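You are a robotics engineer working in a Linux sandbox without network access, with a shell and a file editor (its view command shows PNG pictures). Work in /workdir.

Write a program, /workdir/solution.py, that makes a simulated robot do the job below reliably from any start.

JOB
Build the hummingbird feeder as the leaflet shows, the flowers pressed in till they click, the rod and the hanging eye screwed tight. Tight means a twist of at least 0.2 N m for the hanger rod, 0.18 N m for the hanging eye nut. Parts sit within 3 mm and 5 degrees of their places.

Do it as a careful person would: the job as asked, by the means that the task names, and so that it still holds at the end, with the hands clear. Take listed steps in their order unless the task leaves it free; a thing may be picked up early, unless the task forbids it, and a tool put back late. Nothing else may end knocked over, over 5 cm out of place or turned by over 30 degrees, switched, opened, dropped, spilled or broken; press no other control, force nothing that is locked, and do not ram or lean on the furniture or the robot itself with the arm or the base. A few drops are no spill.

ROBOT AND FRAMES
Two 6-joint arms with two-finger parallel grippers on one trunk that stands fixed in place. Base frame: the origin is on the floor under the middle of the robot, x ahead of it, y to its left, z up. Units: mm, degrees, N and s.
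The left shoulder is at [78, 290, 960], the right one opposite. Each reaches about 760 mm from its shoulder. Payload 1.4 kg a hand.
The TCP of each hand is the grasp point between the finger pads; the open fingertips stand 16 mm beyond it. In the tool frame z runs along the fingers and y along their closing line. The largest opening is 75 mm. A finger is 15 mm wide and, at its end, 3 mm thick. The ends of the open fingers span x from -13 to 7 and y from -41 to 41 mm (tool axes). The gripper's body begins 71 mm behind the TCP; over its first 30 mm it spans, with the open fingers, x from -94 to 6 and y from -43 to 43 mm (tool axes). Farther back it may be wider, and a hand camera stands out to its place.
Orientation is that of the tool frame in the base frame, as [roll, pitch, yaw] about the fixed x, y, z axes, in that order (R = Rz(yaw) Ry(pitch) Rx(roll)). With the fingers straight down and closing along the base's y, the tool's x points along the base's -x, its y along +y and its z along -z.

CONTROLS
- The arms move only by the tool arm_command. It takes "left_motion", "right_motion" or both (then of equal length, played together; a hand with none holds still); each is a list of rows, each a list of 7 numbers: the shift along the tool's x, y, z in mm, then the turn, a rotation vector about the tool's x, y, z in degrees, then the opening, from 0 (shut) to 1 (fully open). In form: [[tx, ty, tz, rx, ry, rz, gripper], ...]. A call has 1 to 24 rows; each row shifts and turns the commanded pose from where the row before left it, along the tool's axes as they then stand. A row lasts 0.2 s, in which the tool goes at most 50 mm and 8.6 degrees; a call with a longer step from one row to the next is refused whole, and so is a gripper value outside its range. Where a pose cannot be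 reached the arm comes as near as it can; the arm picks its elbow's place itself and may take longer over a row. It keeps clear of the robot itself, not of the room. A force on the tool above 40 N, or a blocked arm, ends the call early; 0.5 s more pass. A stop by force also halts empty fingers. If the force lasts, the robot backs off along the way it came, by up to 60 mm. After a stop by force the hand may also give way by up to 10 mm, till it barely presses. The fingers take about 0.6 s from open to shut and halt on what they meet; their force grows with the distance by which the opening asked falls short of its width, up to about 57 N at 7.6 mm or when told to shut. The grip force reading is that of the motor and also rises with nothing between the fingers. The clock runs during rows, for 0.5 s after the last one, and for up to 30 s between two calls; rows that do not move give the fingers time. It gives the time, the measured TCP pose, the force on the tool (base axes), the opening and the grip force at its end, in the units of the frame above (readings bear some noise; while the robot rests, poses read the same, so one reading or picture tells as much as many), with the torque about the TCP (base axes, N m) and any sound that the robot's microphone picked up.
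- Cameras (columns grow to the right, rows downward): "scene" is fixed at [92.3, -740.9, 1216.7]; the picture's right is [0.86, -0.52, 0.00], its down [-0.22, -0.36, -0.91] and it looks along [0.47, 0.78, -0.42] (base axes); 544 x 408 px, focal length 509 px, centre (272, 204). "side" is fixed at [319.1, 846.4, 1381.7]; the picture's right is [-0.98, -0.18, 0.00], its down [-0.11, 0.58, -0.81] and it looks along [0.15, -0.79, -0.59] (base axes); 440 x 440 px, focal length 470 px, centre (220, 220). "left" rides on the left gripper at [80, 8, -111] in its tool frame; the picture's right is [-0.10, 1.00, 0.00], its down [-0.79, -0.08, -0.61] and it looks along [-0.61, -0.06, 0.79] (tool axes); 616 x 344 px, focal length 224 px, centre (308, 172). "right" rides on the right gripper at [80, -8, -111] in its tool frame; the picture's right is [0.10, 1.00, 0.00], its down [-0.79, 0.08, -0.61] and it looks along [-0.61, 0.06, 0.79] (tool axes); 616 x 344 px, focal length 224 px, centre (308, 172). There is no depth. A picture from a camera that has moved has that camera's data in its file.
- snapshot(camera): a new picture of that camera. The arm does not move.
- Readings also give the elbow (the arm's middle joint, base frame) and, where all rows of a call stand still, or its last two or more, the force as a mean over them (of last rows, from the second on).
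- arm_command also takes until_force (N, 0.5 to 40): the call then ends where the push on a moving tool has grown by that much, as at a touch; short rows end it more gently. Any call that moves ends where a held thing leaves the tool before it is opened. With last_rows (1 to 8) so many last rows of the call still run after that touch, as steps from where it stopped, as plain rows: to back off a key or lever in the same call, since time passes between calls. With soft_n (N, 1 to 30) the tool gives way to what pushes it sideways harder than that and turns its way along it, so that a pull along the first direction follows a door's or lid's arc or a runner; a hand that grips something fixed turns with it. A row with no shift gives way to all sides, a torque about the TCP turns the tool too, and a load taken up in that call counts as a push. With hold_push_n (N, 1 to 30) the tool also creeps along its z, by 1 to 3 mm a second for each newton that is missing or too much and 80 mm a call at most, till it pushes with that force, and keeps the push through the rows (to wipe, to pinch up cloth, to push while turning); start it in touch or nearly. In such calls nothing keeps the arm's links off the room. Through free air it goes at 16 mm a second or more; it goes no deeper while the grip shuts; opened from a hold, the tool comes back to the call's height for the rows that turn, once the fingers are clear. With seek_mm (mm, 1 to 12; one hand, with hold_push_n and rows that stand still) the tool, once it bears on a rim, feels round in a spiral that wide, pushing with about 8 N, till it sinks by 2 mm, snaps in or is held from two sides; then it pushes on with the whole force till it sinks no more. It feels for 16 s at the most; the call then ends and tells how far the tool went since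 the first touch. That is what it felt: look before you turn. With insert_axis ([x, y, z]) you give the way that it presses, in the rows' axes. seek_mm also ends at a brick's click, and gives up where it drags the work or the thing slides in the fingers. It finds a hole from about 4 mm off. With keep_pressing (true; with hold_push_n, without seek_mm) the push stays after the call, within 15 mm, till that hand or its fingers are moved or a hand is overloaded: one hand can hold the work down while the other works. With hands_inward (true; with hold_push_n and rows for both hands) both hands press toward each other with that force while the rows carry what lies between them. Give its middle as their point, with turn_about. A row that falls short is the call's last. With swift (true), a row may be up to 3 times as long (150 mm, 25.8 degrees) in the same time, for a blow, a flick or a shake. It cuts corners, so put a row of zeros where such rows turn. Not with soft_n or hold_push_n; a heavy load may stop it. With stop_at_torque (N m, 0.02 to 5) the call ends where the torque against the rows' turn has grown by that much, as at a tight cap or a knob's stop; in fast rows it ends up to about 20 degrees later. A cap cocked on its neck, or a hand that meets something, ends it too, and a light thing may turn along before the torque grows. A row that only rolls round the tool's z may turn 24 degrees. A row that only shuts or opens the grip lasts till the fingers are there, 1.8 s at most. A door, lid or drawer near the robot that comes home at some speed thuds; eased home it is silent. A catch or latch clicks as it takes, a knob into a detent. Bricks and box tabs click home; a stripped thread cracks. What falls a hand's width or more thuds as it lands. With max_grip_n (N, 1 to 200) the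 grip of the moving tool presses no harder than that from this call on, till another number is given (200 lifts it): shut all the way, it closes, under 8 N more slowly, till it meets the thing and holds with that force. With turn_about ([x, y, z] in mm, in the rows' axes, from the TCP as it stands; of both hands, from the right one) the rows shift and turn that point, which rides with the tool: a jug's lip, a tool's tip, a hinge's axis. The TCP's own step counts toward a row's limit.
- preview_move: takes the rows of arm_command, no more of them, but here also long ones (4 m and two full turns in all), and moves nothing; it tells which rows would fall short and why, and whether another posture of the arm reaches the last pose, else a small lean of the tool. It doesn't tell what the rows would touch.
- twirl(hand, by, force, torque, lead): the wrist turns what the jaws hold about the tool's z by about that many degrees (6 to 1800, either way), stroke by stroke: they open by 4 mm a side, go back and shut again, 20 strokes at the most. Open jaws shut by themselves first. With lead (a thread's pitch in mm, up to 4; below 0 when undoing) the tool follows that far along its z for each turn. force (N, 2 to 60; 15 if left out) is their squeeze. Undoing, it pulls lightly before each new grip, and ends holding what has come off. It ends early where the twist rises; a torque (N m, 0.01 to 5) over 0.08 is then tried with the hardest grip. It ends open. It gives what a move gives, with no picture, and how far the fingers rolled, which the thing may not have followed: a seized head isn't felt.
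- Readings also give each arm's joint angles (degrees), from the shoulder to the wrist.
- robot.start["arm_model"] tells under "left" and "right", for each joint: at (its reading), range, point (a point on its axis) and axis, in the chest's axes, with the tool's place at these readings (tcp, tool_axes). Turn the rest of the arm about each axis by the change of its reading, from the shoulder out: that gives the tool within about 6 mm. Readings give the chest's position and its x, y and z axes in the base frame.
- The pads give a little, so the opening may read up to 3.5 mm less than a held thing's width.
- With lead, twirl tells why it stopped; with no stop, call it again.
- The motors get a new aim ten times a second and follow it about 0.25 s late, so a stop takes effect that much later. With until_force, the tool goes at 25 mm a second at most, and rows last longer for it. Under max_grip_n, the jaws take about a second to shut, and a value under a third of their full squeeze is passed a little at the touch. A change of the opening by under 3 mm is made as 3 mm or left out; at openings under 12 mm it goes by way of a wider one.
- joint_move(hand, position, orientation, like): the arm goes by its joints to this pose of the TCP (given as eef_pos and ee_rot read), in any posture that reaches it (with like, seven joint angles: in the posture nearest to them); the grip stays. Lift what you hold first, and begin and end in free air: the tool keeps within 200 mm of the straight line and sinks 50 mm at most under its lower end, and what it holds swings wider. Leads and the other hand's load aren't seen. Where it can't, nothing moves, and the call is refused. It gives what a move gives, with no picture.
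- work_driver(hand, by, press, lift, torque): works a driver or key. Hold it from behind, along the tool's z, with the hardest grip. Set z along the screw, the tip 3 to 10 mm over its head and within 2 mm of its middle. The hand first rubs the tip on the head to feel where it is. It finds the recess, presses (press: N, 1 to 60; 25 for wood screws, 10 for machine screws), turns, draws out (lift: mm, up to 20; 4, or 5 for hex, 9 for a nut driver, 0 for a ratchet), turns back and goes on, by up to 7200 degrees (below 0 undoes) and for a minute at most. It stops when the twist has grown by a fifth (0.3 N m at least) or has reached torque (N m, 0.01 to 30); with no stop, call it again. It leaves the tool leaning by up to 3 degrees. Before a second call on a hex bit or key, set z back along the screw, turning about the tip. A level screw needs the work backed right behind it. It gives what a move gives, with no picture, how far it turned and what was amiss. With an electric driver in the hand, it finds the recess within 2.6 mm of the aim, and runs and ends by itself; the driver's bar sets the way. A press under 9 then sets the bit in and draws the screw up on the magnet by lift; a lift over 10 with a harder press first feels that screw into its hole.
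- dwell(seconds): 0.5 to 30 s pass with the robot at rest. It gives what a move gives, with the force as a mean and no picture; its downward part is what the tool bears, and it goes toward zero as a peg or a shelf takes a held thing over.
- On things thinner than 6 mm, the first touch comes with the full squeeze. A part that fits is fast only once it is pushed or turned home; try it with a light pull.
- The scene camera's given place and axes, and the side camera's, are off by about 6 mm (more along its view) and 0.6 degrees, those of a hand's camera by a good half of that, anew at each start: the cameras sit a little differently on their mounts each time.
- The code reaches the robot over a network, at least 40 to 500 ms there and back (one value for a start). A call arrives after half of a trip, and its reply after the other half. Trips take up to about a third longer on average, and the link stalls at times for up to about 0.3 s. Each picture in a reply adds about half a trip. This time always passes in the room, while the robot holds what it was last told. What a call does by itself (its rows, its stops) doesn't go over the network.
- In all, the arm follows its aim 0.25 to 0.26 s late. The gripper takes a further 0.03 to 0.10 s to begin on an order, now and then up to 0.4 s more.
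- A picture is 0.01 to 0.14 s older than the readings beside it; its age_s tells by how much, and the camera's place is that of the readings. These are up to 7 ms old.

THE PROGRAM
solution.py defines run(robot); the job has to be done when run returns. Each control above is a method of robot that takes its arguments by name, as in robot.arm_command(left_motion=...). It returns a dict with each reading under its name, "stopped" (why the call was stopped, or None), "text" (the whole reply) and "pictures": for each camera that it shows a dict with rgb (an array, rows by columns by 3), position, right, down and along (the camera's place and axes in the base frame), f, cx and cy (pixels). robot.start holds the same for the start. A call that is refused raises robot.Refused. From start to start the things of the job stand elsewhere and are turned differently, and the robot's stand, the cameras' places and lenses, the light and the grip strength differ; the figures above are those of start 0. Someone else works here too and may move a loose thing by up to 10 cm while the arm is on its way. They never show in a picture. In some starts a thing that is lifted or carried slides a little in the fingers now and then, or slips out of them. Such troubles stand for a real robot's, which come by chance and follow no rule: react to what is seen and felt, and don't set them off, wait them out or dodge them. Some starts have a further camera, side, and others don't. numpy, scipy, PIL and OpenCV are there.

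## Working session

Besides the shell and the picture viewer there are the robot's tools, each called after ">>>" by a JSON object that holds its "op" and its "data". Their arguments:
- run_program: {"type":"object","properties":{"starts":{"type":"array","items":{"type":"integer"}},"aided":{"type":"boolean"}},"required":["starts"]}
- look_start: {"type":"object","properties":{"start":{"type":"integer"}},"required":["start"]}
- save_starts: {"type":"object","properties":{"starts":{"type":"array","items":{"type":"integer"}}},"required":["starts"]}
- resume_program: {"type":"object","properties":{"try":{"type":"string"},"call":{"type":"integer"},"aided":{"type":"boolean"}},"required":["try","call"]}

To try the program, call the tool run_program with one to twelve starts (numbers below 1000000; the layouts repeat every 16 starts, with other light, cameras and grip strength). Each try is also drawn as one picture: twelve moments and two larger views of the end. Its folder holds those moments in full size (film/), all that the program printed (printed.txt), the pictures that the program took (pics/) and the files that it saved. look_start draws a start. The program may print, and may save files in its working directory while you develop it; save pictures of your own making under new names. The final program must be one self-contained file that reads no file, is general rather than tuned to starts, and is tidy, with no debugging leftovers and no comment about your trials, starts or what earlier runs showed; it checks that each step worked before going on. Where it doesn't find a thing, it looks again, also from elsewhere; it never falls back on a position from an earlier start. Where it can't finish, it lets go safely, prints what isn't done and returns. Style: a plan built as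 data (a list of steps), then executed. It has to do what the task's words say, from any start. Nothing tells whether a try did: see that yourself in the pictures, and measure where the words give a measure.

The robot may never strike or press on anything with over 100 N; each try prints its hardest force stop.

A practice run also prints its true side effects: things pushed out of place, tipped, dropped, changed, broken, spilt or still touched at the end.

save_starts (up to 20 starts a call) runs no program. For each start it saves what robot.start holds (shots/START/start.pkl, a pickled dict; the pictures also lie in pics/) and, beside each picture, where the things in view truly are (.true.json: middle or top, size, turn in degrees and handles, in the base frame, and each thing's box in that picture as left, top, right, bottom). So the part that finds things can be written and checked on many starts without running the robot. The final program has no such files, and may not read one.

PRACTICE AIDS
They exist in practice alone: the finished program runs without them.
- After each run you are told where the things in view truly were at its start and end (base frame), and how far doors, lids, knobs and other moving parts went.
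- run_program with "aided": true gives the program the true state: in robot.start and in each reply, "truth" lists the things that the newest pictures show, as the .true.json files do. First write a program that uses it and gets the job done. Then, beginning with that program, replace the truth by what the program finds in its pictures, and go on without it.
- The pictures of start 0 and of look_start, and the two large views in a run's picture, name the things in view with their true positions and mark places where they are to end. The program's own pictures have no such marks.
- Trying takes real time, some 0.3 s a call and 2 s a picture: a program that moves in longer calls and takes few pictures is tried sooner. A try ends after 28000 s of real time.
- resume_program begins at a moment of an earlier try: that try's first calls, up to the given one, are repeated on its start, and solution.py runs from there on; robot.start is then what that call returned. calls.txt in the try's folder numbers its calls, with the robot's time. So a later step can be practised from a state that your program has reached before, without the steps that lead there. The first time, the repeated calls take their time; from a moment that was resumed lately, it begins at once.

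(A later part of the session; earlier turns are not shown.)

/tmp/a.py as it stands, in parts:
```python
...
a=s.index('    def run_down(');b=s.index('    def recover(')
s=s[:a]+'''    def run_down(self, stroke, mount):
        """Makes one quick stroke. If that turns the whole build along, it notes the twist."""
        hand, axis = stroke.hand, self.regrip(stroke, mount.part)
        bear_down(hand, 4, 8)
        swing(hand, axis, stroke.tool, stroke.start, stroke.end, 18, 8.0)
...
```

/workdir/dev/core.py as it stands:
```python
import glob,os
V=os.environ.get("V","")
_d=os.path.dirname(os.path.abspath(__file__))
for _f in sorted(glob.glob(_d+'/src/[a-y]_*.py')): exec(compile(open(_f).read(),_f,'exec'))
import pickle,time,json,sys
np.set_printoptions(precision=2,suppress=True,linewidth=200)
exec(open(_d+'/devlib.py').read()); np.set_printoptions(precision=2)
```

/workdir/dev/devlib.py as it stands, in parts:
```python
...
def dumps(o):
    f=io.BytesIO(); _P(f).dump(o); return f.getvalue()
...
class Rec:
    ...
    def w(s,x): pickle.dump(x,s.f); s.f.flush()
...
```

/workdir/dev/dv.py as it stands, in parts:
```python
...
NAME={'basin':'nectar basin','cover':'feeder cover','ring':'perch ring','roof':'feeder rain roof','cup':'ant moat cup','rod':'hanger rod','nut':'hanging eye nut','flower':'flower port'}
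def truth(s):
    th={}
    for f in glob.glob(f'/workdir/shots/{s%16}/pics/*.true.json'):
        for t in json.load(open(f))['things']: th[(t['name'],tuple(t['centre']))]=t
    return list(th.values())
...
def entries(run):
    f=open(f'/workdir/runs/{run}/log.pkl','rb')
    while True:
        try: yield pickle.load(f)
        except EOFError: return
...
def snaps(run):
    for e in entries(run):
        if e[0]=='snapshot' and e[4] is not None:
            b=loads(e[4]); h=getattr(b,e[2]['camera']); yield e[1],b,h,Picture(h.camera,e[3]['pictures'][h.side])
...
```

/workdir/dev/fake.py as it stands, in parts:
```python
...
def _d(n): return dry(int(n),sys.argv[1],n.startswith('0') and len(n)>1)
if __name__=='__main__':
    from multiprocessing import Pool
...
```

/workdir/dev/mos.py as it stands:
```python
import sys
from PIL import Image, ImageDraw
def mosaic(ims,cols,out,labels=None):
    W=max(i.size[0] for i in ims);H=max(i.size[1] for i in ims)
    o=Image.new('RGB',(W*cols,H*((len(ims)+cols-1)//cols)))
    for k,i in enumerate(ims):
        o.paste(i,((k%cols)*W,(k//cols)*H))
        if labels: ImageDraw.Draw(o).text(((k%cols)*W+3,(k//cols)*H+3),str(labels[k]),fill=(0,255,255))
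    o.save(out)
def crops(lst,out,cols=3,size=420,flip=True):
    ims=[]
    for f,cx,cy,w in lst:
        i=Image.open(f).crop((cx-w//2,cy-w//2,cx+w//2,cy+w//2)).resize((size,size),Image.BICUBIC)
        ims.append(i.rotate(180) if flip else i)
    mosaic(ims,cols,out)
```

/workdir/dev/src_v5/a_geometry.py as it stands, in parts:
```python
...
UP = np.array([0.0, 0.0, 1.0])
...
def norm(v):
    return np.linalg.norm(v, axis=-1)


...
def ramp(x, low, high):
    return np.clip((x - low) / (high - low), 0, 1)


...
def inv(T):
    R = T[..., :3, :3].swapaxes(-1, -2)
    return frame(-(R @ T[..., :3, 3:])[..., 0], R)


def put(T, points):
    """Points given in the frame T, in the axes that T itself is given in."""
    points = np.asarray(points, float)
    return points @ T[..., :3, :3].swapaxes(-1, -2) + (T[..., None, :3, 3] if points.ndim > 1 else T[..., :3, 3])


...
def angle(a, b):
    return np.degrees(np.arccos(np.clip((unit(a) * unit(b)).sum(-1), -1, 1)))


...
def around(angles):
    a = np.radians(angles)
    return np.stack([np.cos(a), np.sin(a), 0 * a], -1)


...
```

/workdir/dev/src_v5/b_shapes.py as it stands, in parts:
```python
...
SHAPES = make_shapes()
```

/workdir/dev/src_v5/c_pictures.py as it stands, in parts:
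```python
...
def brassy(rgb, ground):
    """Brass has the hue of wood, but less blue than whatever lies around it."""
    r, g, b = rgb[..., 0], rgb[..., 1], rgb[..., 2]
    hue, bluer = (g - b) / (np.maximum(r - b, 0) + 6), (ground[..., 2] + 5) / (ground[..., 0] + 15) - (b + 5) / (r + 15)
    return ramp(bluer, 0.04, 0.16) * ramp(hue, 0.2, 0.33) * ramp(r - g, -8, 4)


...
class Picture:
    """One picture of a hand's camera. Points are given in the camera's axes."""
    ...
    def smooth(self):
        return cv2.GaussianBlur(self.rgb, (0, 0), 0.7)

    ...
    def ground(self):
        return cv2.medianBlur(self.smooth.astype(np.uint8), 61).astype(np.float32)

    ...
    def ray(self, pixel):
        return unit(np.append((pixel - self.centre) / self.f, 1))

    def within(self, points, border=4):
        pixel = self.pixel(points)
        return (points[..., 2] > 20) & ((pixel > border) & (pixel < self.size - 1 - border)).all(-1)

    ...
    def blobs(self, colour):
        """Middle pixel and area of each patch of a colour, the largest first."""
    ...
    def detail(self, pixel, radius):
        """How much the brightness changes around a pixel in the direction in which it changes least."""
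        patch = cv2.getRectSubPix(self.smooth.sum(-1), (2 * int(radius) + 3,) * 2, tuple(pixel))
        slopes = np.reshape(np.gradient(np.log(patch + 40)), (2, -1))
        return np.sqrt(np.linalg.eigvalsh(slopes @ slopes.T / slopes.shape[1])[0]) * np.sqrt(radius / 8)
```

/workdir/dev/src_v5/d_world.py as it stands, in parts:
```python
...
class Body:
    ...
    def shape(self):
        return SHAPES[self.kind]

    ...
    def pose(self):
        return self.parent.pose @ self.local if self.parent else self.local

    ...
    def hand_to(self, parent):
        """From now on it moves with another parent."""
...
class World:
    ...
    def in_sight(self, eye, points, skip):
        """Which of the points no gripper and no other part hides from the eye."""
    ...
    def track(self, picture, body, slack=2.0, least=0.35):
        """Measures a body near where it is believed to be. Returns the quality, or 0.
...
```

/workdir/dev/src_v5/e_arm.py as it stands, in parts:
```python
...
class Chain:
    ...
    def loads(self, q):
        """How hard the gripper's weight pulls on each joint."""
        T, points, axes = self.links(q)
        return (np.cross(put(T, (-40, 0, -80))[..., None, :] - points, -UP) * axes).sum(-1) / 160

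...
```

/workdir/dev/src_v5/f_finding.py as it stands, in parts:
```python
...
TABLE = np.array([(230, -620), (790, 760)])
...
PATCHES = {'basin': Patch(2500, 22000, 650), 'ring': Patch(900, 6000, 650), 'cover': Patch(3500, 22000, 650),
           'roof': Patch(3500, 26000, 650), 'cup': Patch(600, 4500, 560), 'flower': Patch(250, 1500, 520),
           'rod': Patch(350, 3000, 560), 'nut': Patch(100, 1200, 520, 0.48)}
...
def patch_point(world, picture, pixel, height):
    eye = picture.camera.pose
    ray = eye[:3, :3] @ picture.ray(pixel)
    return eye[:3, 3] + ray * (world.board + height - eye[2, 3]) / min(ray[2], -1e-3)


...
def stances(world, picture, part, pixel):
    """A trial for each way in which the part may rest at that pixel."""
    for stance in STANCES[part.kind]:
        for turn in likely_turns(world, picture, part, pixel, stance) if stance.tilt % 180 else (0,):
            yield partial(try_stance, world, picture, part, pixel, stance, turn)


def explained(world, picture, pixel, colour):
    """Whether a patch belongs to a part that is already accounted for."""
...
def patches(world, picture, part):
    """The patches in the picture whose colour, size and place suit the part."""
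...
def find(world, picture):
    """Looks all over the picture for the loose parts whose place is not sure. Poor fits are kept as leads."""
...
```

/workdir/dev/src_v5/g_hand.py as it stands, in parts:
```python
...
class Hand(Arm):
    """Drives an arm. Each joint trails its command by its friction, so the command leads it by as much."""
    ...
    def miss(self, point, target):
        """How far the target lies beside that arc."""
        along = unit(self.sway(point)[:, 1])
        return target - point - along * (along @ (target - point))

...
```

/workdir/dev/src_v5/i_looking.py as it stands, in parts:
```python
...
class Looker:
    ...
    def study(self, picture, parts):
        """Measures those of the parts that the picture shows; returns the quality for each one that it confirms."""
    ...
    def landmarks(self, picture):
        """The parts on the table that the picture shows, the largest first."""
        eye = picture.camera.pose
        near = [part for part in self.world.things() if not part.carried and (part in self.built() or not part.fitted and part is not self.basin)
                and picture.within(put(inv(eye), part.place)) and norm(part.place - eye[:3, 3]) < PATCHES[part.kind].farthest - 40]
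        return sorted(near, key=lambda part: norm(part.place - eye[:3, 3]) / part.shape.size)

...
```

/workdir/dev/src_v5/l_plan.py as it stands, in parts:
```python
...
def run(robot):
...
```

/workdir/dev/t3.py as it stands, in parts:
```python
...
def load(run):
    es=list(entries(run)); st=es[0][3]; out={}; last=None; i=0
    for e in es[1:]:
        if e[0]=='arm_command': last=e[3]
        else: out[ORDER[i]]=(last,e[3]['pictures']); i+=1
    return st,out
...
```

View /tmp/c.png

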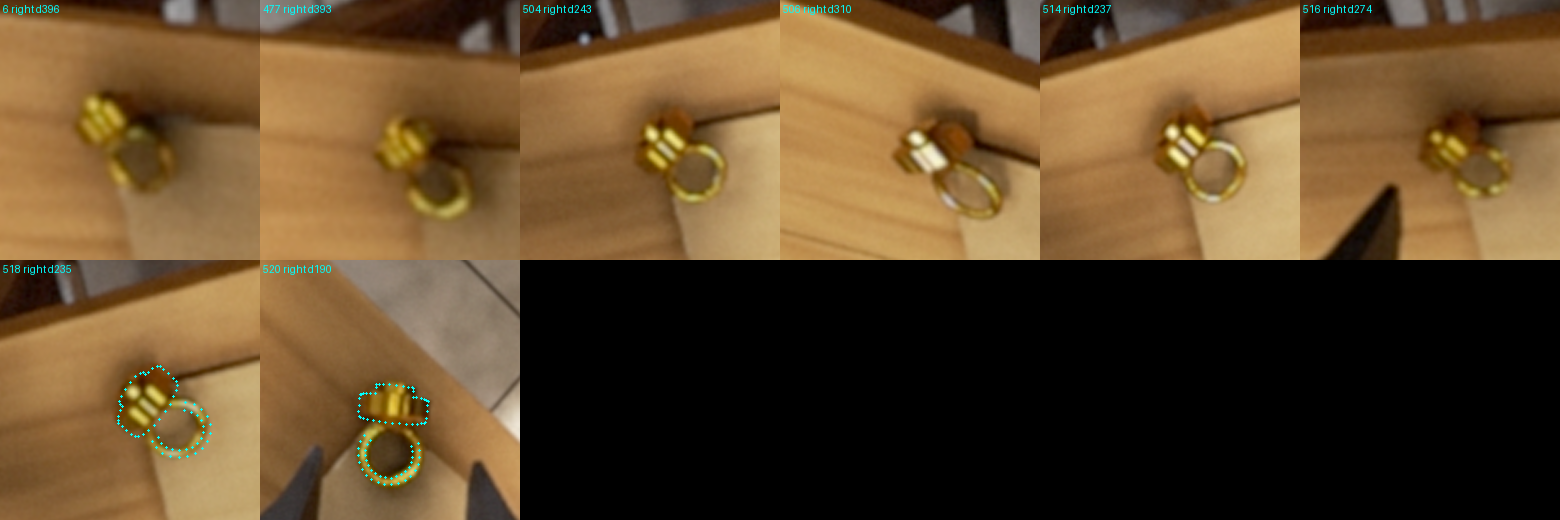

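```bash
cd /workdir/dev && cat src/c_pictures.py src/b_shapes.py
```

```text
# ---------------------------------------------------------------- pictures

def colour_match(colour, rgb):
    """How much each pixel looks like the named colour, from 0 to 1."""
    r, g, b = rgb[..., 0], rgb[..., 1], rgb[..., 2]
    total, hue = r + g + b + 30, (g - b) / (np.maximum(r - b, 0) + 6)
    if colour == 'red':
        return ramp(hue, 0.36, 0.2) * ramp(r - g, 18, 36)
    if colour == 'green':
        return ramp((g - r) / total, 0, 0.06)
    if colour == 'yellow':
        return ramp((g - b) / (r + 10), 0.42, 0.55) * ramp(hue, 0.62, 0.74) * ramp((g - r) / total, 0.05, 0.02)
    return ramp(b / (np.maximum(r, g) + 5), 0.62, 0.76) * ramp(total, 150, 260)


def brassy(rgb, ground):
    """Brass has the hue of wood, but less blue than whatever lies around it."""
    r, g, b = rgb[..., 0], rgb[..., 1], rgb[..., 2]
    hue, bluer = (g - b) / (np.maximum(r - b, 0) + 6), (ground[..., 2] + 5) / (ground[..., 0] + 15) - (b + 5) / (r + 15)
    return ramp(bluer, 0.04, 0.16) * ramp(hue, 0.2, 0.33) * ramp(r - g, -8, 4)


def yellower(rgb, ground):
    """In shadow a flower turns brown, but it stays yellower than the wood around it."""
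    def tint(colour):
        return (colour[..., 1] - colour[..., 2]) / (colour[..., 0] + 20)
    return ramp(tint(rgb) - tint(ground), 0.1, 0.22) * ramp(tint(rgb), 0.36, 0.46) * ramp(rgb[..., 0] - rgb[..., 1], -12, 0)


def leaning(colour, rgb):
    """How far each pixel leans to the named colour, whatever the light; a step of 1 is a clear one."""
    r, g, b = rgb[..., 0], rgb[..., 1], rgb[..., 2]
    total = r + g + b + 20
    if colour == 'red':
        return (r - 2 * g + b) / total / 0.25
    if colour == 'green':
        return (g - r) / total / 0.1
    if colour == 'yellow':
        return (np.minimum(r, g) - b) / total / 0.08
    return (b - r) / total / 0.12


LEAST_LEANING = {'red': 0.4, 'green': -1.0, 'yellow': 1.2, 'white': -1.8}


def edge_match(look, inside, outside):
    """How much the colours on the two sides look like such an edge, from 0 to 1."""
    if look == 'glossy':
        return np.maximum(edge_match('green', inside, outside), 0.8 * edge_match('dark', inside, outside))
    if look in ('dark', 'lit'):
        brighter = np.log((outside.sum(-1) + 40) / (inside.sum(-1) + 40))
        return ramp(brighter, 0.1, 0.6) if look == 'dark' else ramp(-brighter, 0.03, 0.25)
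    contrast = ramp(norm(inside - outside) / np.sqrt(np.minimum(inside.sum(-1) + outside.sum(-1) + 60, 500) / 500), 8, 45)
    if look == 'any':
        return 0.7 * contrast
    if look == 'brass':
        shines = ramp(outside[..., 0], 75, 50) * ramp(inside[..., 0] - outside[..., 0], 6, 20) * ramp(inside[..., 1] - inside[..., 2], 6, 14)
        return np.sqrt(contrast) * (0.35 + 0.65 * np.maximum(brassy(inside, outside), shines)) * (1 - 0.8 * brassy(outside, inside))
    lean = leaning(look, inside)
    step = np.maximum(ramp(lean - leaning(look, outside), 0.25, 1), 0.35 * contrast * ramp(lean - leaning(look, outside), -0.4, 0))
    return np.maximum(colour_match(look, inside) - colour_match(look, outside), step * ramp(lean - LEAST_LEANING[look], 0, 0.6))


Outline = namedtuple('Outline', 'points tangents outward looks')


def whole_outline(contours, eye, spacing):
    """Points on the contours as the eye sees them, spacing (radians) apart."""
    found = [(*contour(eye, spacing * norm(eye)), look) for look, contour in contours]
    return Outline(*(np.concatenate([piece[i] for piece in found]) for i in range(3)),
                   np.concatenate([np.full(len(piece[0]), piece[3]) for piece in found]))


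class Picture:
    """One picture of a hand's camera. Points are given in the camera's axes."""

    def __init__(self, camera, data):
        self.camera, self.rgb, self.f = camera, data['rgb'].astype(np.float32), data['f']
        self.centre, self.size = np.array([data['cx'], data['cy']]) - 0.5, np.array(self.rgb.shape[1::-1])

    @cached_property
    def smooth(self):
        return cv2.GaussianBlur(self.rgb, (0, 0), 0.7)

    @cached_property
    def ground(self):
        return cv2.medianBlur(self.smooth.astype(np.uint8), 61).astype(np.float32)

    def pixel(self, points):
        return self.centre + self.f * points[..., :2] / np.maximum(points[..., 2:], 1)

    def ray(self, pixel):
        return unit(np.append((pixel - self.centre) / self.f, 1))

    def within(self, points, border=4):
        pixel = self.pixel(points)
        return (points[..., 2] > 20) & ((pixel > border) & (pixel < self.size - 1 - border)).all(-1)

    def sample(self, pixel, exact=False):
        image, how = (self.rgb, cv2.INTER_CUBIC) if exact else (self.smooth, cv2.INTER_LINEAR)
        return np.maximum(cv2.remap(image, pixel.astype(np.float32), None, how, borderMode=cv2.BORDER_REPLICATE), 0)

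    def normals(self, C, outline):
        points = put(C, outline.points)
        pixel = self.pixel(points)
        along, out = (self.pixel(points + 0.1 * way @ C[:3, :3].T) - pixel for way in (outline.tangents, outline.outward))
        normal = unit(along[:, ::-1] * (-1, 1))
        return points, pixel, normal * np.sign((out * normal).sum(1))[:, None]

    def scores(self, C, outline, shifts, spread):
        """How well the outline, at pose C and moved by each of the shifts, lies on edges."""
        points, _, normal = self.normals(C, outline)
        points = points + shifts[:, None]
        pixel, seen = self.pixel(points), self.within(points)
        inside, outside = self.sample(pixel - spread * normal), self.sample(pixel + spread * normal)
        total = sum((edge_match(look, inside[:, k], outside[:, k]) * seen[:, k]).sum(1)
                    for look in set(outline.looks) for k in [outline.looks == look])
        return total / np.maximum(seen.sum(1), 0.6 * len(normal))

    def edges(self, pixel, normal, looks, reach):
        """Along each normal, the offset of the best edge within reach (pixels), how good it is, and whether there is light to see it by."""
        offsets = np.arange(-reach - 2, reach + 2.1, 0.5)
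        strip, beside = pixel[:, None] + offsets[:, None] * normal[:, None], 0.7 * normal[:, None, ::-1] * (-1, 1)
        rgb = (self.sample(strip + beside, True) + self.sample(strip - beside, True)) / 2
        slope = norm(rgb[:, 2:] - rgb[:, :-2])
        before, at, after = slope[:, 2:-4], slope[:, 3:-3], slope[:, 4:-2]
        match = np.zeros(at.shape)
        for look in set(looks):
            k = looks == look
            match[k] = edge_match(look, rgb[k, 1:-7], rgb[k, 7:-1])
        match *= (at >= before) & (at > after)
        best = np.arange(len(at)), (match * at / (at + 20) * np.exp(-0.5 * (offsets[4:-4] / reach) ** 2)).argmax(1)
        a, b, c = before[best], at[best], after[best]
        offset = offsets[4:-4][best[1]] + np.clip(0.25 * (a - c) / np.minimum(a - 2 * b + c, -1e-6), -0.5, 0.5)
        return offset, match[best], ramp(rgb.sum(-1).max(1), 40, 120)

    def blobs(self, colour):
        """Middle pixel and area of each patch of a colour, the largest first."""
        if colour == 'brass':
            match = brassy(self.smooth, self.ground) * ramp(norm(self.smooth - self.ground), 25, 45) * (self.ground[..., 0] > 50)
        else:
            match = colour_match(colour, self.smooth)
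        on_wood = self.ground[..., 0] > 1.3 * self.ground[..., 2] + 15
        if colour == 'yellow':
            match = np.maximum(match, yellower(self.smooth, self.ground) * on_wood)
        if colour == 'green':
            match = np.maximum(match, ramp(leaning(colour, self.smooth), -0.3, 0.5) * ramp(self.smooth[..., 1] - self.smooth[..., 2], 1, 6) * on_wood)
        mask = cv2.morphologyEx((match > 0.5).astype(np.uint8), cv2.MORPH_CLOSE, np.ones((3, 3)))
        _, _, stats, middles = cv2.connectedComponentsWithStats(mask)
        return [(middles[i], stats[i, 4]) for i in np.argsort(-stats[:, 4]) if i and stats[i, 4] > 12]

    def detail(self, pixel, radius):
        """How much the brightness changes around a pixel in the direction in which it changes least."""
        patch = cv2.getRectSubPix(self.smooth.sum(-1), (2 * int(radius) + 3,) * 2, tuple(pixel))
        slopes = np.reshape(np.gradient(np.log(patch + 40)), (2, -1))
        return np.sqrt(np.linalg.eigvalsh(slopes @ slopes.T / slopes.shape[1])[0]) * np.sqrt(radius / 8)


# ---------------------------------------------------------------- shapes

FINGER = [Block((16, (6.4, -5.5), (0, 2.7)), (-12, (6.5, -29.5), (0, 7.5))),
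          Block((-12, (6.5, -29.5), (0, 7.5)), (-32, (7, -50), (0, 16))),
          Block((-32, (7, -50), (0, 16)), (-50, (7, -92), (0, 25)), (-70, (7, -100), (0, 25)))]
PALM = [Block((-68, (6, -94), (-50, 50)), (-101, (6, -94), (-45, 45))),
        Block((-101, (-10, -95), (-36, 36)), (-270, (10, -95), (-50, 50))),
        Block((-103, (70, 91), (-22, 22)), (-122, (-10, 105), (-22, 22)), (-138, (70, 87), (-22, 22)))]
FINGER_EDGES = [([(6.3, 2.8, 14.9), (6.4, 4.7, 4), (6.5, 7.5, -12), (6.9, 12.4, -24.6)], (0.3, 1, 0)),
                ([(-6.1, 0.2, 13.8), (-17.6, 0.2, 0.5), (-36.4, 1.4, -20.1)], (-0.3, -1, 0)),
                ([(5.1, 0.3, 15.6), (-6, 0.3, 15.6)], (0, -1, 0.3)),
                ([(5.8, 0.3, 15), (6.5, 2.2, 15.1)], (1, 0, 1))]
TIP = 16.0
BOARD = 9.0
PORT_RADIUS = 44.0
STEM = [(0, 0), (2.6, 0), (3.8, 1.6), (3.8, 8.3), (8, 8.3), (8, 16), (14.2, 21), (0, 21)]


def skin(profile):
    """The contour of a turned solid, whose profile runs anticlockwise in (r, z)."""
    a = np.asarray(profile, float)
    run = np.roll(a, -1, 0) - a
    normal = unit(run[:, ::-1] * (1, -1))

    def contour(eye, step):
        found = []
        for (r, z), along, n, before in zip(a, run, normal, np.roll(normal, 1, 0)):
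            if r > 0.5 and before[0] * n[1] - before[1] * n[0] > 0:
                P, T, out = circle(r, z * UP, max(10, int(6.3 * r / step)))
                sight = np.c_[((eye - P) * out).sum(1), (eye - P)[:, 2]]
                keep = (sight @ before > 0) != (sight @ n > 0)
                found.append((P[keep], T[keep], out[keep] * (before + n)[0] + UP * (before + n)[1]))
            if n[0] > 0.05 and norm(along) > 0.7 * step:
                c = (r * n[0] - n[1] * (eye[2] - z)) / (n[0] * norm(eye[:2]) + 1e-6)
                for side in (1, -1) if abs(c) < 1 else ():
                    out = around(heading(eye) + side * np.degrees(np.arccos(c)))
                    P, T = line(r * out + z * UP, (r + along[0]) * out + (z + along[1]) * UP, step)
                    found.append((P, T, np.tile(n[0] * out + n[1] * UP, (len(P), 1))))
        P, T, O = map(np.concatenate, zip(*found))
        keep = ~hidden(a, eye, P + 0.3 * O, through=True)
        return P[keep], T[keep], O[keep]
    return contour


def rim(radius, centre, hole=False):
    """A circular edge that shows from above."""
    def contour(eye, step):
        P, T, O = circle(radius, np.array(centre, float), max(10, int(6.3 * radius / step)))
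        keep = np.full(len(P), eye[2] - centre[2] > 0.25 * norm(eye))
        return P[keep], T[keep], O[keep] * (-1 if hole else 1)
    return contour


def wire(radius, path):
    """Both sides of a round bar along path(step)."""
    def contour(eye, step):
        P, T = path(step)[:2]
        out = unit(np.cross(T, eye - P))
        return np.r_[P + radius * out, P - radius * out], np.r_[T, T], np.r_[out, -out]
    return contour


def petals(eye, step):
    """The flower's outline: its petals and, seen from the side, its stem."""
    found = []
    for way in around(np.arange(6) * 60.0):
        P, T, O = circle(7.0, 9.3 * way + (0, 0, 23.2), max(14, int(50 / step)))
        P[:, 2] -= 1.8 * ((O @ eye > 0) == (eye[2] > 22))
        found.append([x[O @ way > 0.35] for x in (P, T, O)])
    if eye[2] < 0.88 * norm(eye):
        P, T, O = skin(STEM)(eye, step)
        clear = ~hidden([(0, 21), (16, 21), (16, 23), (0, 23)], eye, P + O, through=True)
        found.append((P[clear], T[clear], O[clear]))
    P, T, O = map(np.concatenate, zip(*found))
    keep = ~hidden(STEM, eye, P + O, through=True)
    return P[keep], T[keep], O[keep]


def eye_loop(step):
    P, T, _ = circle(11.0, 0, max(16, int(70 / step)))
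    keep = P[:, 1] > -7
    return P[keep][:, [0, 2, 1]] + (0, 0, 26.4), T[keep][:, [0, 2, 1]]


def finger_contours(width):
    def contour(eye, step):
        found = []
        for side in (1, -1):
            for path, out in FINGER_EDGES:
                path = (np.array(path) + (0, width / 2, 0)) * (1, side, 1)
                for a, b in zip(path, path[1:]):
                    P, T = line(a, b, step / 2)
                    found.append((P, T, np.tile(np.multiply(out, (1, side, 1)), (len(P), 1))))
        return map(np.concatenate, zip(*found))
    return [('dark', contour)]


class Shape:
    """A part in its own frame (origin under its middle, z along its axis), as measured in pictures.

    solid is its turned body, bars are (radius, path) besides, contours are (look of the edge, contour),
    symmetry is the turn about z after which it looks the same (0: any turn).
    """

    def __init__(self, colour, solid, contours, bars=(), symmetry=0):
        self.colour, self.solid, self.symmetry = colour, np.array(solid, float), symmetry
        self.contours = list(contours) + [(colour, wire(*bar)) for bar in bars]
        cloud = [circle(r, z * UP, int(1.1 * r) + 4)[0] for a, b in zip(solid, solid[1:]) for r, z in (a, *line(a, b, 7)[0])]
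        self.cloud = np.concatenate(cloud + [path(5)[0] + r * way for r, path in bars for way in (UP, -UP)])
        self.radius, self.height = norm(self.cloud[:, :2]).max(), self.cloud[:, 2].max()
        self.middle, self.size = self.height / 2 * UP, np.hypot(self.radius, self.height / 2)


def make_shapes():
    basin = [(0, 0), (53.4, 0), (64.2, 33.6), (61, 33.6), (52, 3), (9, 3), (7.5, 36), (3.3, 36), (3.3, 67), (0, 68)]
    cover = [(0, 0), (67.5, 0), (67.5, 9), (12.8, 9), (12.8, 27.8), (0, 27.8)]
    hub = [(13.6, 0), (18.6, 0), (18.6, 15.5), (13.6, 15.5)]
    flower = STEM[:-2] + [(15, 21.5), (15, 23), (0, 23)]
    rod = [(0, 0.5), (14.2, 0.5), (14.2, 12), (8, 12), (3.8, 20), (3.8, 72.5), (11.7, 76.8), (11.7, 79.6), (2.8, 79.6),
           (2.7, 138), (0, 138.5)]
    roof = [(0, 0), (74.2, 0), (74.2, 2), (13.4, 24.7), (13.4, 43.2), (0, 43.2)]
    cup = [(0, 0), (23.7, 0), (26.7, 23.7), (8, 23.7), (8, 27.7), (0, 27.7)]
    nut = [(0, 0), (7.2, 0), (7.2, 4.2), (13.1, 4.2), (13.1, 11.8), (0, 11.8)]
    spokes = [(3.0, lambda step, way=way: line(22 * way + 2.4 * UP, 78 * way + 2.4 * UP, 1.5 * step))
              for way in around(45.0 + 90 * np.arange(4))]
    ports = [('lit', rim(4.1, PORT_RADIUS * way + 9 * UP, hole=True)) for way in around(90.0 * np.arange(4))]
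    return {
        'basin': Shape('white', basin, [('white', rim(64.2, (0, 0, 33.6))), ('any', skin([(0, 0), (53.4, 0), (64.2, 33.6), (0, 33.6)])),
                                        ('brass', wire(3.3, lambda step: line((0, 0, 40), (0, 0, 66), step / 2)))]),
        'cover': Shape('red', cover, [('red', skin(cover)), ('any', rim(4.4, (0, 0, 27.8), hole=True))] + ports, symmetry=90),
        'ring': Shape('green', hub, [('green', skin(hub)), ('any', rim(13.4, (0, 0, 15.5), hole=True))],
                      spokes + [(3.3, lambda step: circle(84.7, 2.8 * UP, int(350 / step)))], symmetry=90),
        'flower': Shape('yellow', flower, [('yellow', petals), ('yellow', rim(3.5, (0, 0, 21.6), hole=True))], symmetry=60),
        'rod': Shape('brass', rod, [('brass', skin(rod))]),
        'roof': Shape('red', roof, [('red', skin(roof)), ('any', rim(3.2, (0, 0, 43.2), hole=True))]),
        'cup': Shape('green', cup, [('glossy', skin(cup)), ('any', rim(23.7, (0, 0, 23.7), hole=True)),
                                    ('any', rim(8, (0, 0, 27.7))), ('any', rim(3.3, (0, 0, 27.7), hole=True))]),
        'nut': Shape('brass', nut, [('brass', skin(nut))], [(1.4, eye_loop)], symmetry=180),
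    }


SHAPES = make_shapes()
```

```bash
cd /workdir/dev && cat > fe.py <<'EOF'
"""extracts finder test cases: (run, n, builder bytes, side, picture data, [(name, ref pose)])"""
from dv import *
import os
from multiprocessing import Pool
os.makedirs('cache/fe',exist_ok=True)
def one(run):
    s=int(run.split('start')[1]); th=truth(s); E=[e for e in entries(run) if e[0]=='snapshot' and e[4] is not None]; refs=[]; used=set(); B=[loads(e[4]) for e in E]
    for e,b in zip(E,B):
        for h in b.hands:
            p=h.held
            if p and p.shape.radius<30:
                c=put(h.taken_at,p.shape.middle); ts=[t for t in th if t['name']==NAME[p.kind]]
                if not ts: continue
                t=min(ts,key=lambda t:norm(c-t['centre'])); key=tuple(t['centre'])
                if norm((c-t['centre'])[:2])<28 and key not in used and abs(angle(h.taken_at[:3,2],UP)-t['tilt'])<25: used.add(key); refs.append((p.kind,h.taken_at,e[1],t['tilt']))
    out=[]
    for e,b in zip(E,B):
        h=getattr(b,e[2]['camera']); pic=Picture(h.camera,e[3]['pictures'][h.side]); r=[]
        if h.held or h.width<70: continue
        for kind,T,n,tilt in refs:
            c=put(T,SHAPES[kind].middle); cc=put(inv(pic.camera.pose),c)
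            near=[p for p in b.parts.values() if p.kind==kind and p.known and norm(put(p.pose,p.shape.middle)-c)<30]
            if e[1]<n-6 and pic.within(cc[None],25)[0] and norm(cc)<PATCHES[kind].farthest and b.world.in_sight(pic.camera.place,c+8*around([0,120,240]),near[0] if near else None).all(): r.append((kind,T,norm(cc)))
        if r and (e[1]<9 or any(d<330 for _,_,d in r)): out.append((run,e[1],e[4],h.side,e[3]['pictures'][h.side],r))
    pickle.dump(out,open(f'cache/fe/{run}.pkl','wb')); return run,len(refs),len(out),sum(len(o[-1]) for o in out)
if __name__=='__main__':
    with Pool(2) as P:
        for o in P.imap(one,[os.path.basename(d) for a in sys.argv[1:] for d in sorted(glob.glob(f'/workdir/runs/{a}_start*'))]): print(o,end=' ')
EOF
time python3 fe.py 018 019
```

```text
('018_start32', 7, 13, 32) ('018_start34', 7, 33, 85) ('018_start35', 6, 15, 30) ('018_start38', 7, 33, 86) ('018_start39', 7, 21, 65) ('018_start40', 7, 39, 92) ('018_start42', 7, 24, 54) ('018_start43', 7, 14, 27) ('018_start44', 7, 30, 100) ('018_start45', 7, 21, 74) ('018_start46', 5, 20, 37) ('018_start47', 7, 26, 64) ('019_start48', 7, 19, 49) ('019_start49', 2, 5, 5) ('019_start51', 7, 19, 34) ('019_start52', 7, 58, 116) ('019_start53', 4, 10, 18) ('019_start54', 6, 31, 59) ('019_start56', 7, 49, 97) ('019_start57', 6, 30, 57) ('019_start58', 7, 30, 57) ('019_start60', 7, 29, 82) ('019_start61', 7, 20, 64) ('019_start62', 6, 16, 31) 
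real	0m43.281s
user	0m32.728s
sys	0m25.554s
```

```bash
cd /workdir/dev && cat > ft.py <<'EOF'
"""finder test: ft.py tag kinds"""
from dv import *
import os
from multiprocessing import Pool
KINDS=sys.argv[2].split(',')
def prep(case,kind,T):
    run,n,pk,side,data,_=case; b=loads(pk); h=getattr(b,side); pic=Picture(h.camera,data); c=put(T,SHAPES[kind].middle)
    if n<9:
        b.overview_pic=None
        for p in b.landmarks(pic): b.study(pic,[p])
        old=Hand.picture; Hand.picture=lambda s:pic; keep={k:p.sure for k,p in b.parts.items()}
        for p in b.parts.values():
            if p.shape.radius<30: p.sure=True
        b.world.track(pic,h); find(b.world,pic); Hand.picture=old
        for k,p in b.parts.items():
            if p.shape.radius<30: p.sure=keep[k]
    else:
        b.world.track(pic,h)
        for p in b.landmarks(pic):
            if p.shape.radius>30: b.study(pic,[p])
    ps=[p for p in b.parts.values() if p.kind==kind and not p.fitted and not p.carried]
    if not ps: return None
    part=min(ps,key=lambda p:norm(put(p.pose,p.shape.middle)-c) if p.known else 45); part.hand_to(None); part.known=part.sure=False
    return b,pic,part,c
def one(f):
    out=[]
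    for ci,case in enumerate(pickle.load(open(f,'rb'))):
        for ri,(kind,T,d) in enumerate(case[-1]):
            if kind not in KINDS or kind=='flower' and (ci+ri)%2: continue
            r=prep(case,kind,T)
            if r is None: continue
            b,pic,part,c=r; w=b.world; ps=[(norm((point-c)[:2]),pixel) for pixel,point in patches(w,pic,part)]; ps=sorted([p for p in ps if p[0]<35],key=lambda p:p[0])
            res=[]
            for _,pixel in ps[:2]:
                before=part.base,w.state,w.spread
                for trial in stances(w,pic,part,pixel):
                    w.state,w.spread=before[1].copy(),before[2].copy(); s=trial(); P=part.pose
                    res.append((s,trial.args[4].tilt,angle(P[:3,2],T[:3,2]),norm((put(P,part.shape.middle)-c)[:2]),put(P,part.shape.cloud)[:,2].min()-w.board))
                part.base,w.state,w.spread=before
            out.append((case[0],case[1],ci,ri,kind,d,angle(T[:3,2],UP),res))
    return out
def report(O):
    for kind in KINDS:
        for lo,hi in ((0,290),(290,400),(400,600)):
            S=[o for o in O if o[4]==kind and lo<=o[5]<hi]; c=dict(noblob=0,low=0,good=0,wrong=0); bad=[]
            for o in S:
                if not o[7]: k='noblob'
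                else:
                    r=next((r for r in o[7] if r[0]>.78),None) if False else max(o[7]); k='low' if r[0]<=PATCHES[kind].least else 'good' if r[2]<25 else 'wrong'
                c[k]+=1
                if k=='wrong' or k!='good' and hi<300: bad.append(f"{o[0][:3]}_{o[0][9:]}:{o[1]}:{k[0]}"+(f"{max(o[7])[0]:.2f}/{max(o[7])[1]}<{o[6]:.0f}" if o[7] else ''))
            print(kind,lo,hi,c,' '.join(bad[:24]))
if __name__=='__main__':
    with Pool(2) as P: O=sum(P.map(one,sorted(glob.glob('cache/fe/*.pkl')),1),[])
    pickle.dump(O,open(f'cache/ft_{sys.argv[1]}.pkl','wb')); report(O)
EOF
time python3 ft.py base nut,flower,rod,cup
```

```text
nut 0 290 {'noblob': 5, 'low': 3, 'good': 24, 'wrong': 0} 018_32:495:n 018_47:527:n 019_48:462:n 019_51:504:l0.39/90<100 019_51:514:n 019_51:518:n 019_54:468:l0.44/90<96 019_60:54:l0.45/90<98
nut 290 400 {'noblob': 4, 'low': 5, 'good': 23, 'wrong': 1} 018_38:8:w0.62/0<90
nut 400 600 {'noblob': 4, 'low': 9, 'good': 18, 'wrong': 0} 
flower 0 290 {'noblob': 4, 'low': 0, 'good': 90, 'wrong': 1} 018_35:116:n 019_48:45:n 019_48:51:n 019_51:112:n 019_62:262:w0.74/61<0
flower 290 400 {'noblob': 10, 'low': 6, 'good': 144, 'wrong': 12} 018_34:30:w0.62/61<0 018_34:66:w0.82/61<0 018_39:27:w0.60/61<61 018_39:33:w0.68/61<61 018_39:36:w0.73/61<0 018_43:25:w0.73/61<0 018_44:4:w0.71/61<0 018_47:24:w0.73/61<0 018_47:30:w0.73/61<0 018_47:105:w0.72/61<0 019_52:114:w0.62/61<0 019_57:27:w0.69/61<0
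flower 400 600 {'noblob': 19, 'low': 15, 'good': 119, 'wrong': 8} 018_35:2:w0.75/0<61 018_38:2:w0.61/180<0 018_40:4:w0.80/180<0 018_45:6:w0.73/180<0 018_45:8:w0.76/61<0 019_51:2:w0.63/61<61 019_56:4:w0.82/180<0 019_61:8:w0.81/61<0
rod 0 290 {'noblob': 38, 'low': 0, 'good': 10, 'wrong': 0} 018_32:43:n 018_32:274:n 018_34:307:n 018_35:49:n 018_35:288:n 018_38:469:n 018_39:48:n 018_39:344:n 018_40:258:n 018_42:73:n 018_42:348:n 018_43:263:n 018_44:316:n 018_45:49:n 018_45:358:n 018_46:54:n 018_46:312:n 018_47:299:n 019_48:59:n 019_48:266:n 019_49:227:n 019_51:54:n 019_51:64:n 019_51:256:n
rod 290 400 {'noblob': 11, 'low': 1, 'good': 18, 'wrong': 0} 
rod 400 600 {'noblob': 33, 'low': 0, 'good': 6, 'wrong': 0} 
cup 0 290 {'noblob': 0, 'low': 3, 'good': 138, 'wrong': 0} 019_53:111:l0.38/0<21 019_53:121:l0.39/0<21 019_53:530:l0.46/0<21
cup 290 400 {'noblob': 3, 'low': 1, 'good': 125, 'wrong': 0} 
cup 400 600 {'noblob': 1, 'low': 0, 'good': 69, 'wrong': 0} 
real	8m16.828s
user	15m31.171s
sys	0m3.027s
```

```bash
cd /workdir/dev && cat > fv.py <<'EOF'
import sys; sys.argv=['x','x','nut']
from ft import *
def cases(tag,kind,pred):
    for o in pickle.load(open(f'cache/ft_{tag}.pkl','rb')):
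        if o[4]==kind and pred(o):
            case=pickle.load(open(f'cache/fe/{o[0]}.pkl','rb'))[o[2]]; yield o,case,case[-1][o[3]][1]
def verdict(o):
    if not o[7]: return 'n'
    r=max(o[7]); return 'l' if r[0]<=PATCHES[o[4]].least else 'g' if r[2]<25 else 'w'
def tile(pic,c,mm=40,px=190,img=None):
    cc=put(inv(pic.camera.pose),c); u=pic.pixel(cc); r=mm*pic.f/cc[2]; a=(255*(pic.rgb/255)**.75) if img is None else np.repeat(255*img[...,None],3,2)
    return Image.fromarray(a.astype(np.uint8)).transform((px,px),Image.EXTENT,(*(u-r+.5),*(u+r+.5)),Image.BICUBIC)
EOF
rm -f /tmp/c.png; python3 - <<'EOF'
from fv import *
ims=[];lab=[]
for o,case,T in cases('base','nut',lambda o:verdict(o)!='g' and o[5]<420):
    b,pic,part,c=prep(case,'nut',T)
    m=brassy(pic.smooth,pic.ground)*ramp(norm(pic.smooth-pic.ground),25,45)*(pic.ground[...,0]>50)
    info=''
    for pixel,area in pic.blobs('brass'):
        pt=patch_point(b.world,pic,pixel,15)
        if norm((pt-c)[:2])<30:
            d=norm(pt-pic.camera.place); info+=f" A{area*(d/pic.f)**2*pic.ray(pixel)[2]**3:.0f} det{pic.detail(pixel,14*pic.f/d):.3f} ex{explained(b.world,pic,pixel,'brass')}"
    print(o[0],o[1],round(o[5]),verdict(o),info,[(round(r[0],2),r[1],round(r[2])) for r in o[7]])
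    ims+=[tile(pic,c),tile(pic,c,img=m)]; lab+=[f'{o[0][9:]}:{o[1]} {verdict(o)}','']
mosaic(ims,8,'/tmp/c.png',lab)
EOF
```

```text
018_start32 495 244 n  []
018_start34 493 359 n  A344 det0.223 exFalse []
018_start38 8 347 w  A733 det0.114 exFalse [(np.float64(0.56), 90, 7), (np.float64(0.38), 90, 178), (np.float64(0.62), 0, 93), (np.float64(0.38), 112, 14), (np.float64(0.26), 112, 155)]
018_start39 6 397 l  A714 det0.073 exFalse [(np.float64(0.32), 90, 7), (np.float64(0.29), 90, 160), (np.float64(0.32), 0, 97), (np.float64(0.3), 112, 7), (np.float64(0.3), 112, 136)]
018_start40 6 398 l  A881 det0.119 exFalse [(np.float64(0.43), 90, 9), (np.float64(0.31), 90, 173), (np.float64(0.41), 0, 90), (np.float64(0.23), 112, 150), (np.float64(0.15), 112, 114)]
018_start42 8 373 l  A507 det0.107 exFalse [(np.float64(0.41), 90, 10), (np.float64(0.37), 90, 41), (np.float64(0.34), 0, 102), (np.float64(0.37), 112, 18), (np.float64(0.3), 112, 41)]
018_start42 73 321 n  A335 det0.114 exTrue []
018_start47 105 394 l  A715 det0.110 exFalse [(np.float64(0.35), 90, 27), (np.float64(0.31), 90, 49), (np.float64(0.2), 0, 111), (np.float64(0.27), 112, 1), (0.0, 112, 69)]
018_start47 527 242 n  []
019_start48 462 244 n  []
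019_start51 6 395 n  A1314 det0.055 exFalse []
019_start51 504 246 l  A135 det0.095 exFalse A18 det0.077 exFalse [(np.float64(0.39), 90, 5), (np.float64(0.35), 90, 58), (np.float64(0.36), 0, 100), (np.float64(0.29), 112, 33), (np.float64(0.29), 112, 5)]
019_start51 506 311 n  A55 det0.091 exFalse A54 det0.057 exFalse []
019_start51 514 241 n  A96 det0.064 exFalse []
019_start51 518 239 n  A83 det0.062 exFalse []
019_start54 468 246 l  A772 det0.117 exFalse [(np.float64(0.44), 90, 3), (np.float64(0.38), 90, 154), (np.float64(0.39), 0, 97), (np.float64(0.39), 112, 5), (np.float64(0.17), 112, 144)]
019_start56 6 390 l  A788 det0.137 exFalse [(np.float64(0.47), 90, 3), (np.float64(0.13), 90, 160), (np.float64(0.4), 0, 88), (np.float64(0.29), 112, 156), (np.float64(0.31), 112, 6)]
019_start60 4 403 l  A699 det0.126 exFalse [(np.float64(0.43), 90, 4), (np.float64(0.28), 90, 175), (np.float64(0.39), 0, 95), (np.float64(0.3), 112, 10), (np.float64(0.18), 112, 156)]
019_start60 54 239 l  A452 det0.128 exFalse [(np.float64(0.45), 90, 16), (np.float64(0.32), 90, 151), (np.float64(0.32), 0, 95), (np.float64(0.36), 112, 11), (np.float64(0.32), 112, 156)]
```

View /tmp/c.png

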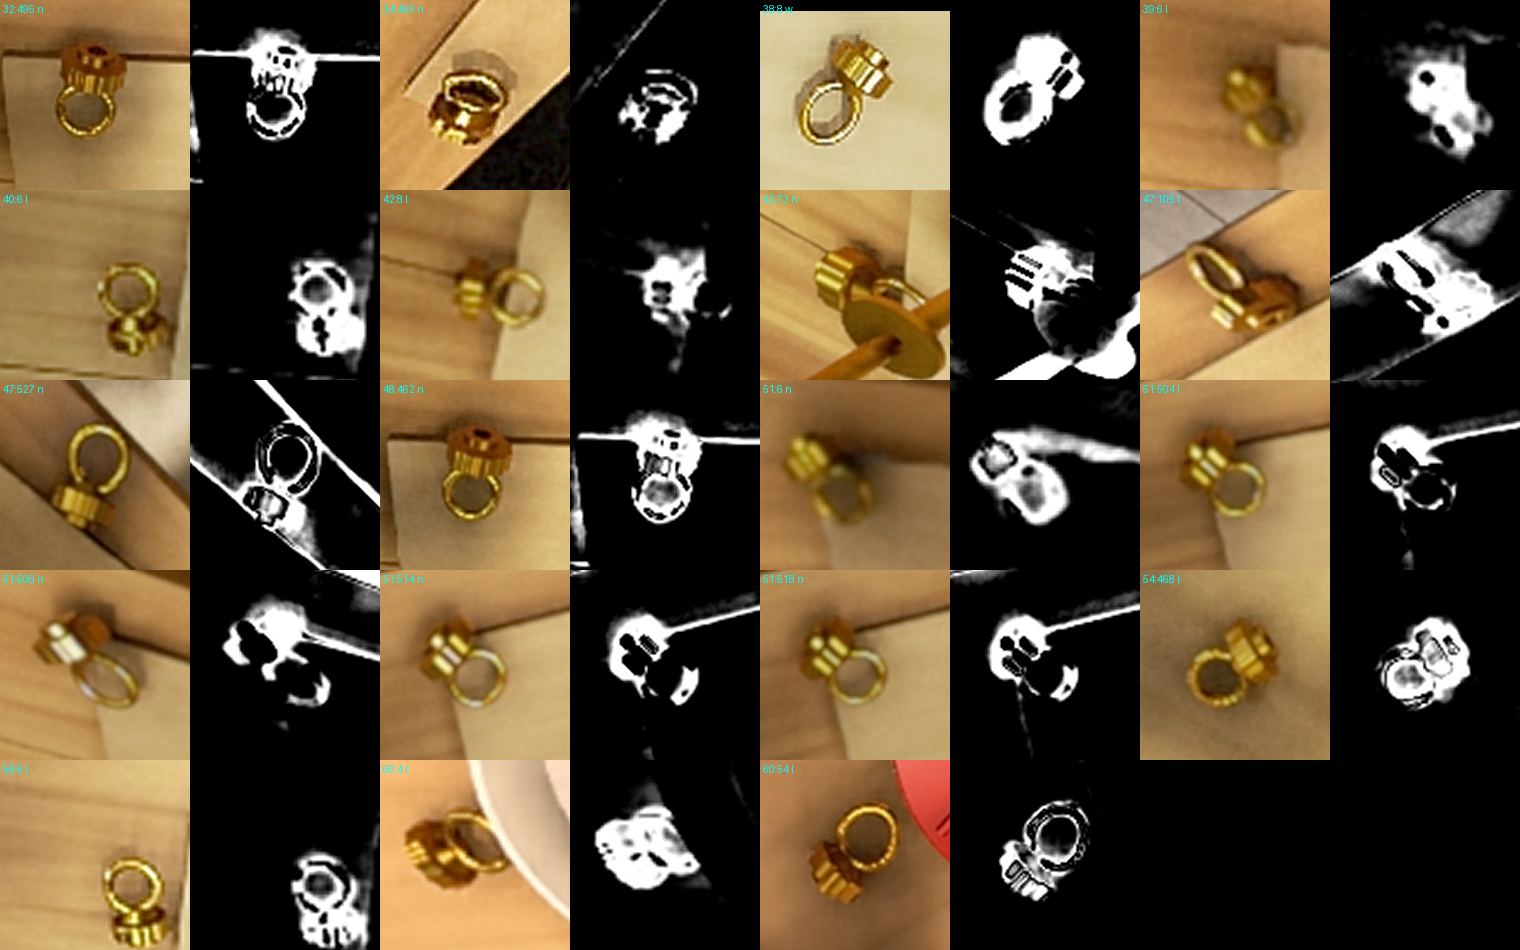

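```bash
cd /workdir/dev && cat > /tmp/a.py <<'EOF'
from fv import *
# cache light-weight nut cases
L=[]
for o,case,T in cases('base','nut',lambda o:True):
    b,pic,part,c=prep(case,'nut',T); L.append((o[0],o[1],o[5],dumps(b),case[3],case[4],T))
pickle.dump(L,open('cache/nuts.pkl','wb')); print(len(L))
EOF
python3 - < /tmp/a.py; cat > /tmp/a.py <<'EOF'
from fv import *
L=pickle.load(open('cache/nuts.pkl','rb'))
def cand(w,pic,part,sig,thr,bl):
    light=np.log(pic.smooth.sum(-1)+40); gy,gx=np.gradient(light)
    m=brassy(pic.smooth,pic.ground)*ramp(norm(pic.smooth-pic.ground),25,45)*(pic.ground[...,0]>50)
    out=[]
    for r,lo,hi in ((10*sig,0,320),(6*sig,320,520)):
        a,b_,c=(cv2.GaussianBlur(x,(0,0),r) for x in (gx*gx,gx*gy,gy*gy))
        d=np.sqrt(np.maximum((a+c)/2-np.hypot((a-c)/2,b_),0))*np.sqrt(r/6)
        s=d*ramp(cv2.GaussianBlur(m,(0,0),r),0,bl)
        pk=(s==cv2.dilate(s,np.ones((int(3*r)|1,)*2)))&(s>thr)
        for y,x in zip(*np.where(pk)):
            px=np.array([x,y],float); pt=patch_point(w,pic,px,15); dist=norm(pt-pic.camera.place)
            if lo<dist<=hi and (pt[:2]>TABLE[0]).all() and (pt[:2]<TABLE[1]).all() and not explained(w,pic,px,'brass') and w.in_sight(pic.camera.place,pt+12*around([0,120,240]),part).all(): out.append((s[y,x],px,pt))
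    return sorted(out,key=lambda o:-o[0])
C=[]
for run,n,d,pk,side,data,T in L:
    b=loads(pk); C.append((run,n,d,b,Picture(getattr(b,side).camera,data),T))
for sig,thr,bl in ((0.8,0.02,0.3),(1.0,0.02,0.3),(1.0,0.02,0.5),(0.8,0.02,0.5)):
    R=[];miss=[]
    for run,n,d,b,pic,T in C:
        cs=cand(b.world,pic,b.parts['nut'],sig,thr,bl); c=put(T,(0,0,15))
        k=next((i for i,x in enumerate(cs) if norm((x[2]-c)[:2])<25),None)
        if k is None: miss.append(f'{run[9:]}:{n}'); continue
        ray=pic.camera.pose[:3,:3]@pic.ray(cs[k][1]); hs=np.arange(0,38); dd=norm(np.cross(put(T,hs[:,None]*UP)-pic.camera.place,ray))
        R.append((k,len(cs),cs[k][0],hs[dd.argmin()] if d<300 and angle(T[:3,2],UP)>60 else np.nan,dd.min() if d<300 else np.nan,sum(x[0]>0.04 for x in cs)))
    R=np.array(R); print(sig,thr,bl,'miss',miss,'rank',np.bincount(R[:,0].astype(int)),'n',R[:,1].mean().round(1),R[:,5].mean().round(1),'score pct',np.percentile(R[:,2],[0,5,25,50]).round(3).tolist(),'h',np.nanpercentile(R[:,3],[5,50,95]),'off',np.nanpercentile(R[:,4],[50,95]).round(1))
EOF
python3 - < /tmp/a.py
```

```text
96
0.8 0.02 0.3 miss ['42:73', '42:299', '42:348', '45:6', '53:528', '56:6', '58:235', '58:290'] rank [51 21 12  0  2  2] n 10.0 6.8 score pct [0.073, 0.091, 0.108, 0.125] h [ 5.  11.  20.9] off [1.5 9.8]
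1.0 0.02 0.3 miss ['34:493', '38:96', '38:99', '38:102', '38:105', '38:110', '42:73', '42:299', '45:6', '47:496', '53:528', '56:6', '58:235', '58:290'] rank [52 20  6  1  2  0  0  1] n 8.6 6.2 score pct [0.076, 0.094, 0.112, 0.131] h [ 6.  13.  21.3] off [2.2 8.5]
1.0 0.02 0.5 miss ['34:493', '38:96', '38:99', '38:102', '38:105', '38:110', '42:73', '42:299', '45:6', '47:496', '56:6', '58:235', '58:290'] rank [59 14  4  4  1  0  1] n 6.7 4.5 score pct [0.064, 0.079, 0.1, 0.121] h [ 5.7 12.  18.3] off [2.3 4.5]
0.8 0.02 0.5 miss ['34:493', '42:73', '42:299', '42:348', '45:6', '56:6', '58:235', '58:290'] rank [63 17  5  2  1] n 7.7 4.9 score pct [0.073, 0.091, 0.105, 0.12] h [ 4.7 11.  19.3] off [2.3 8.8]
```

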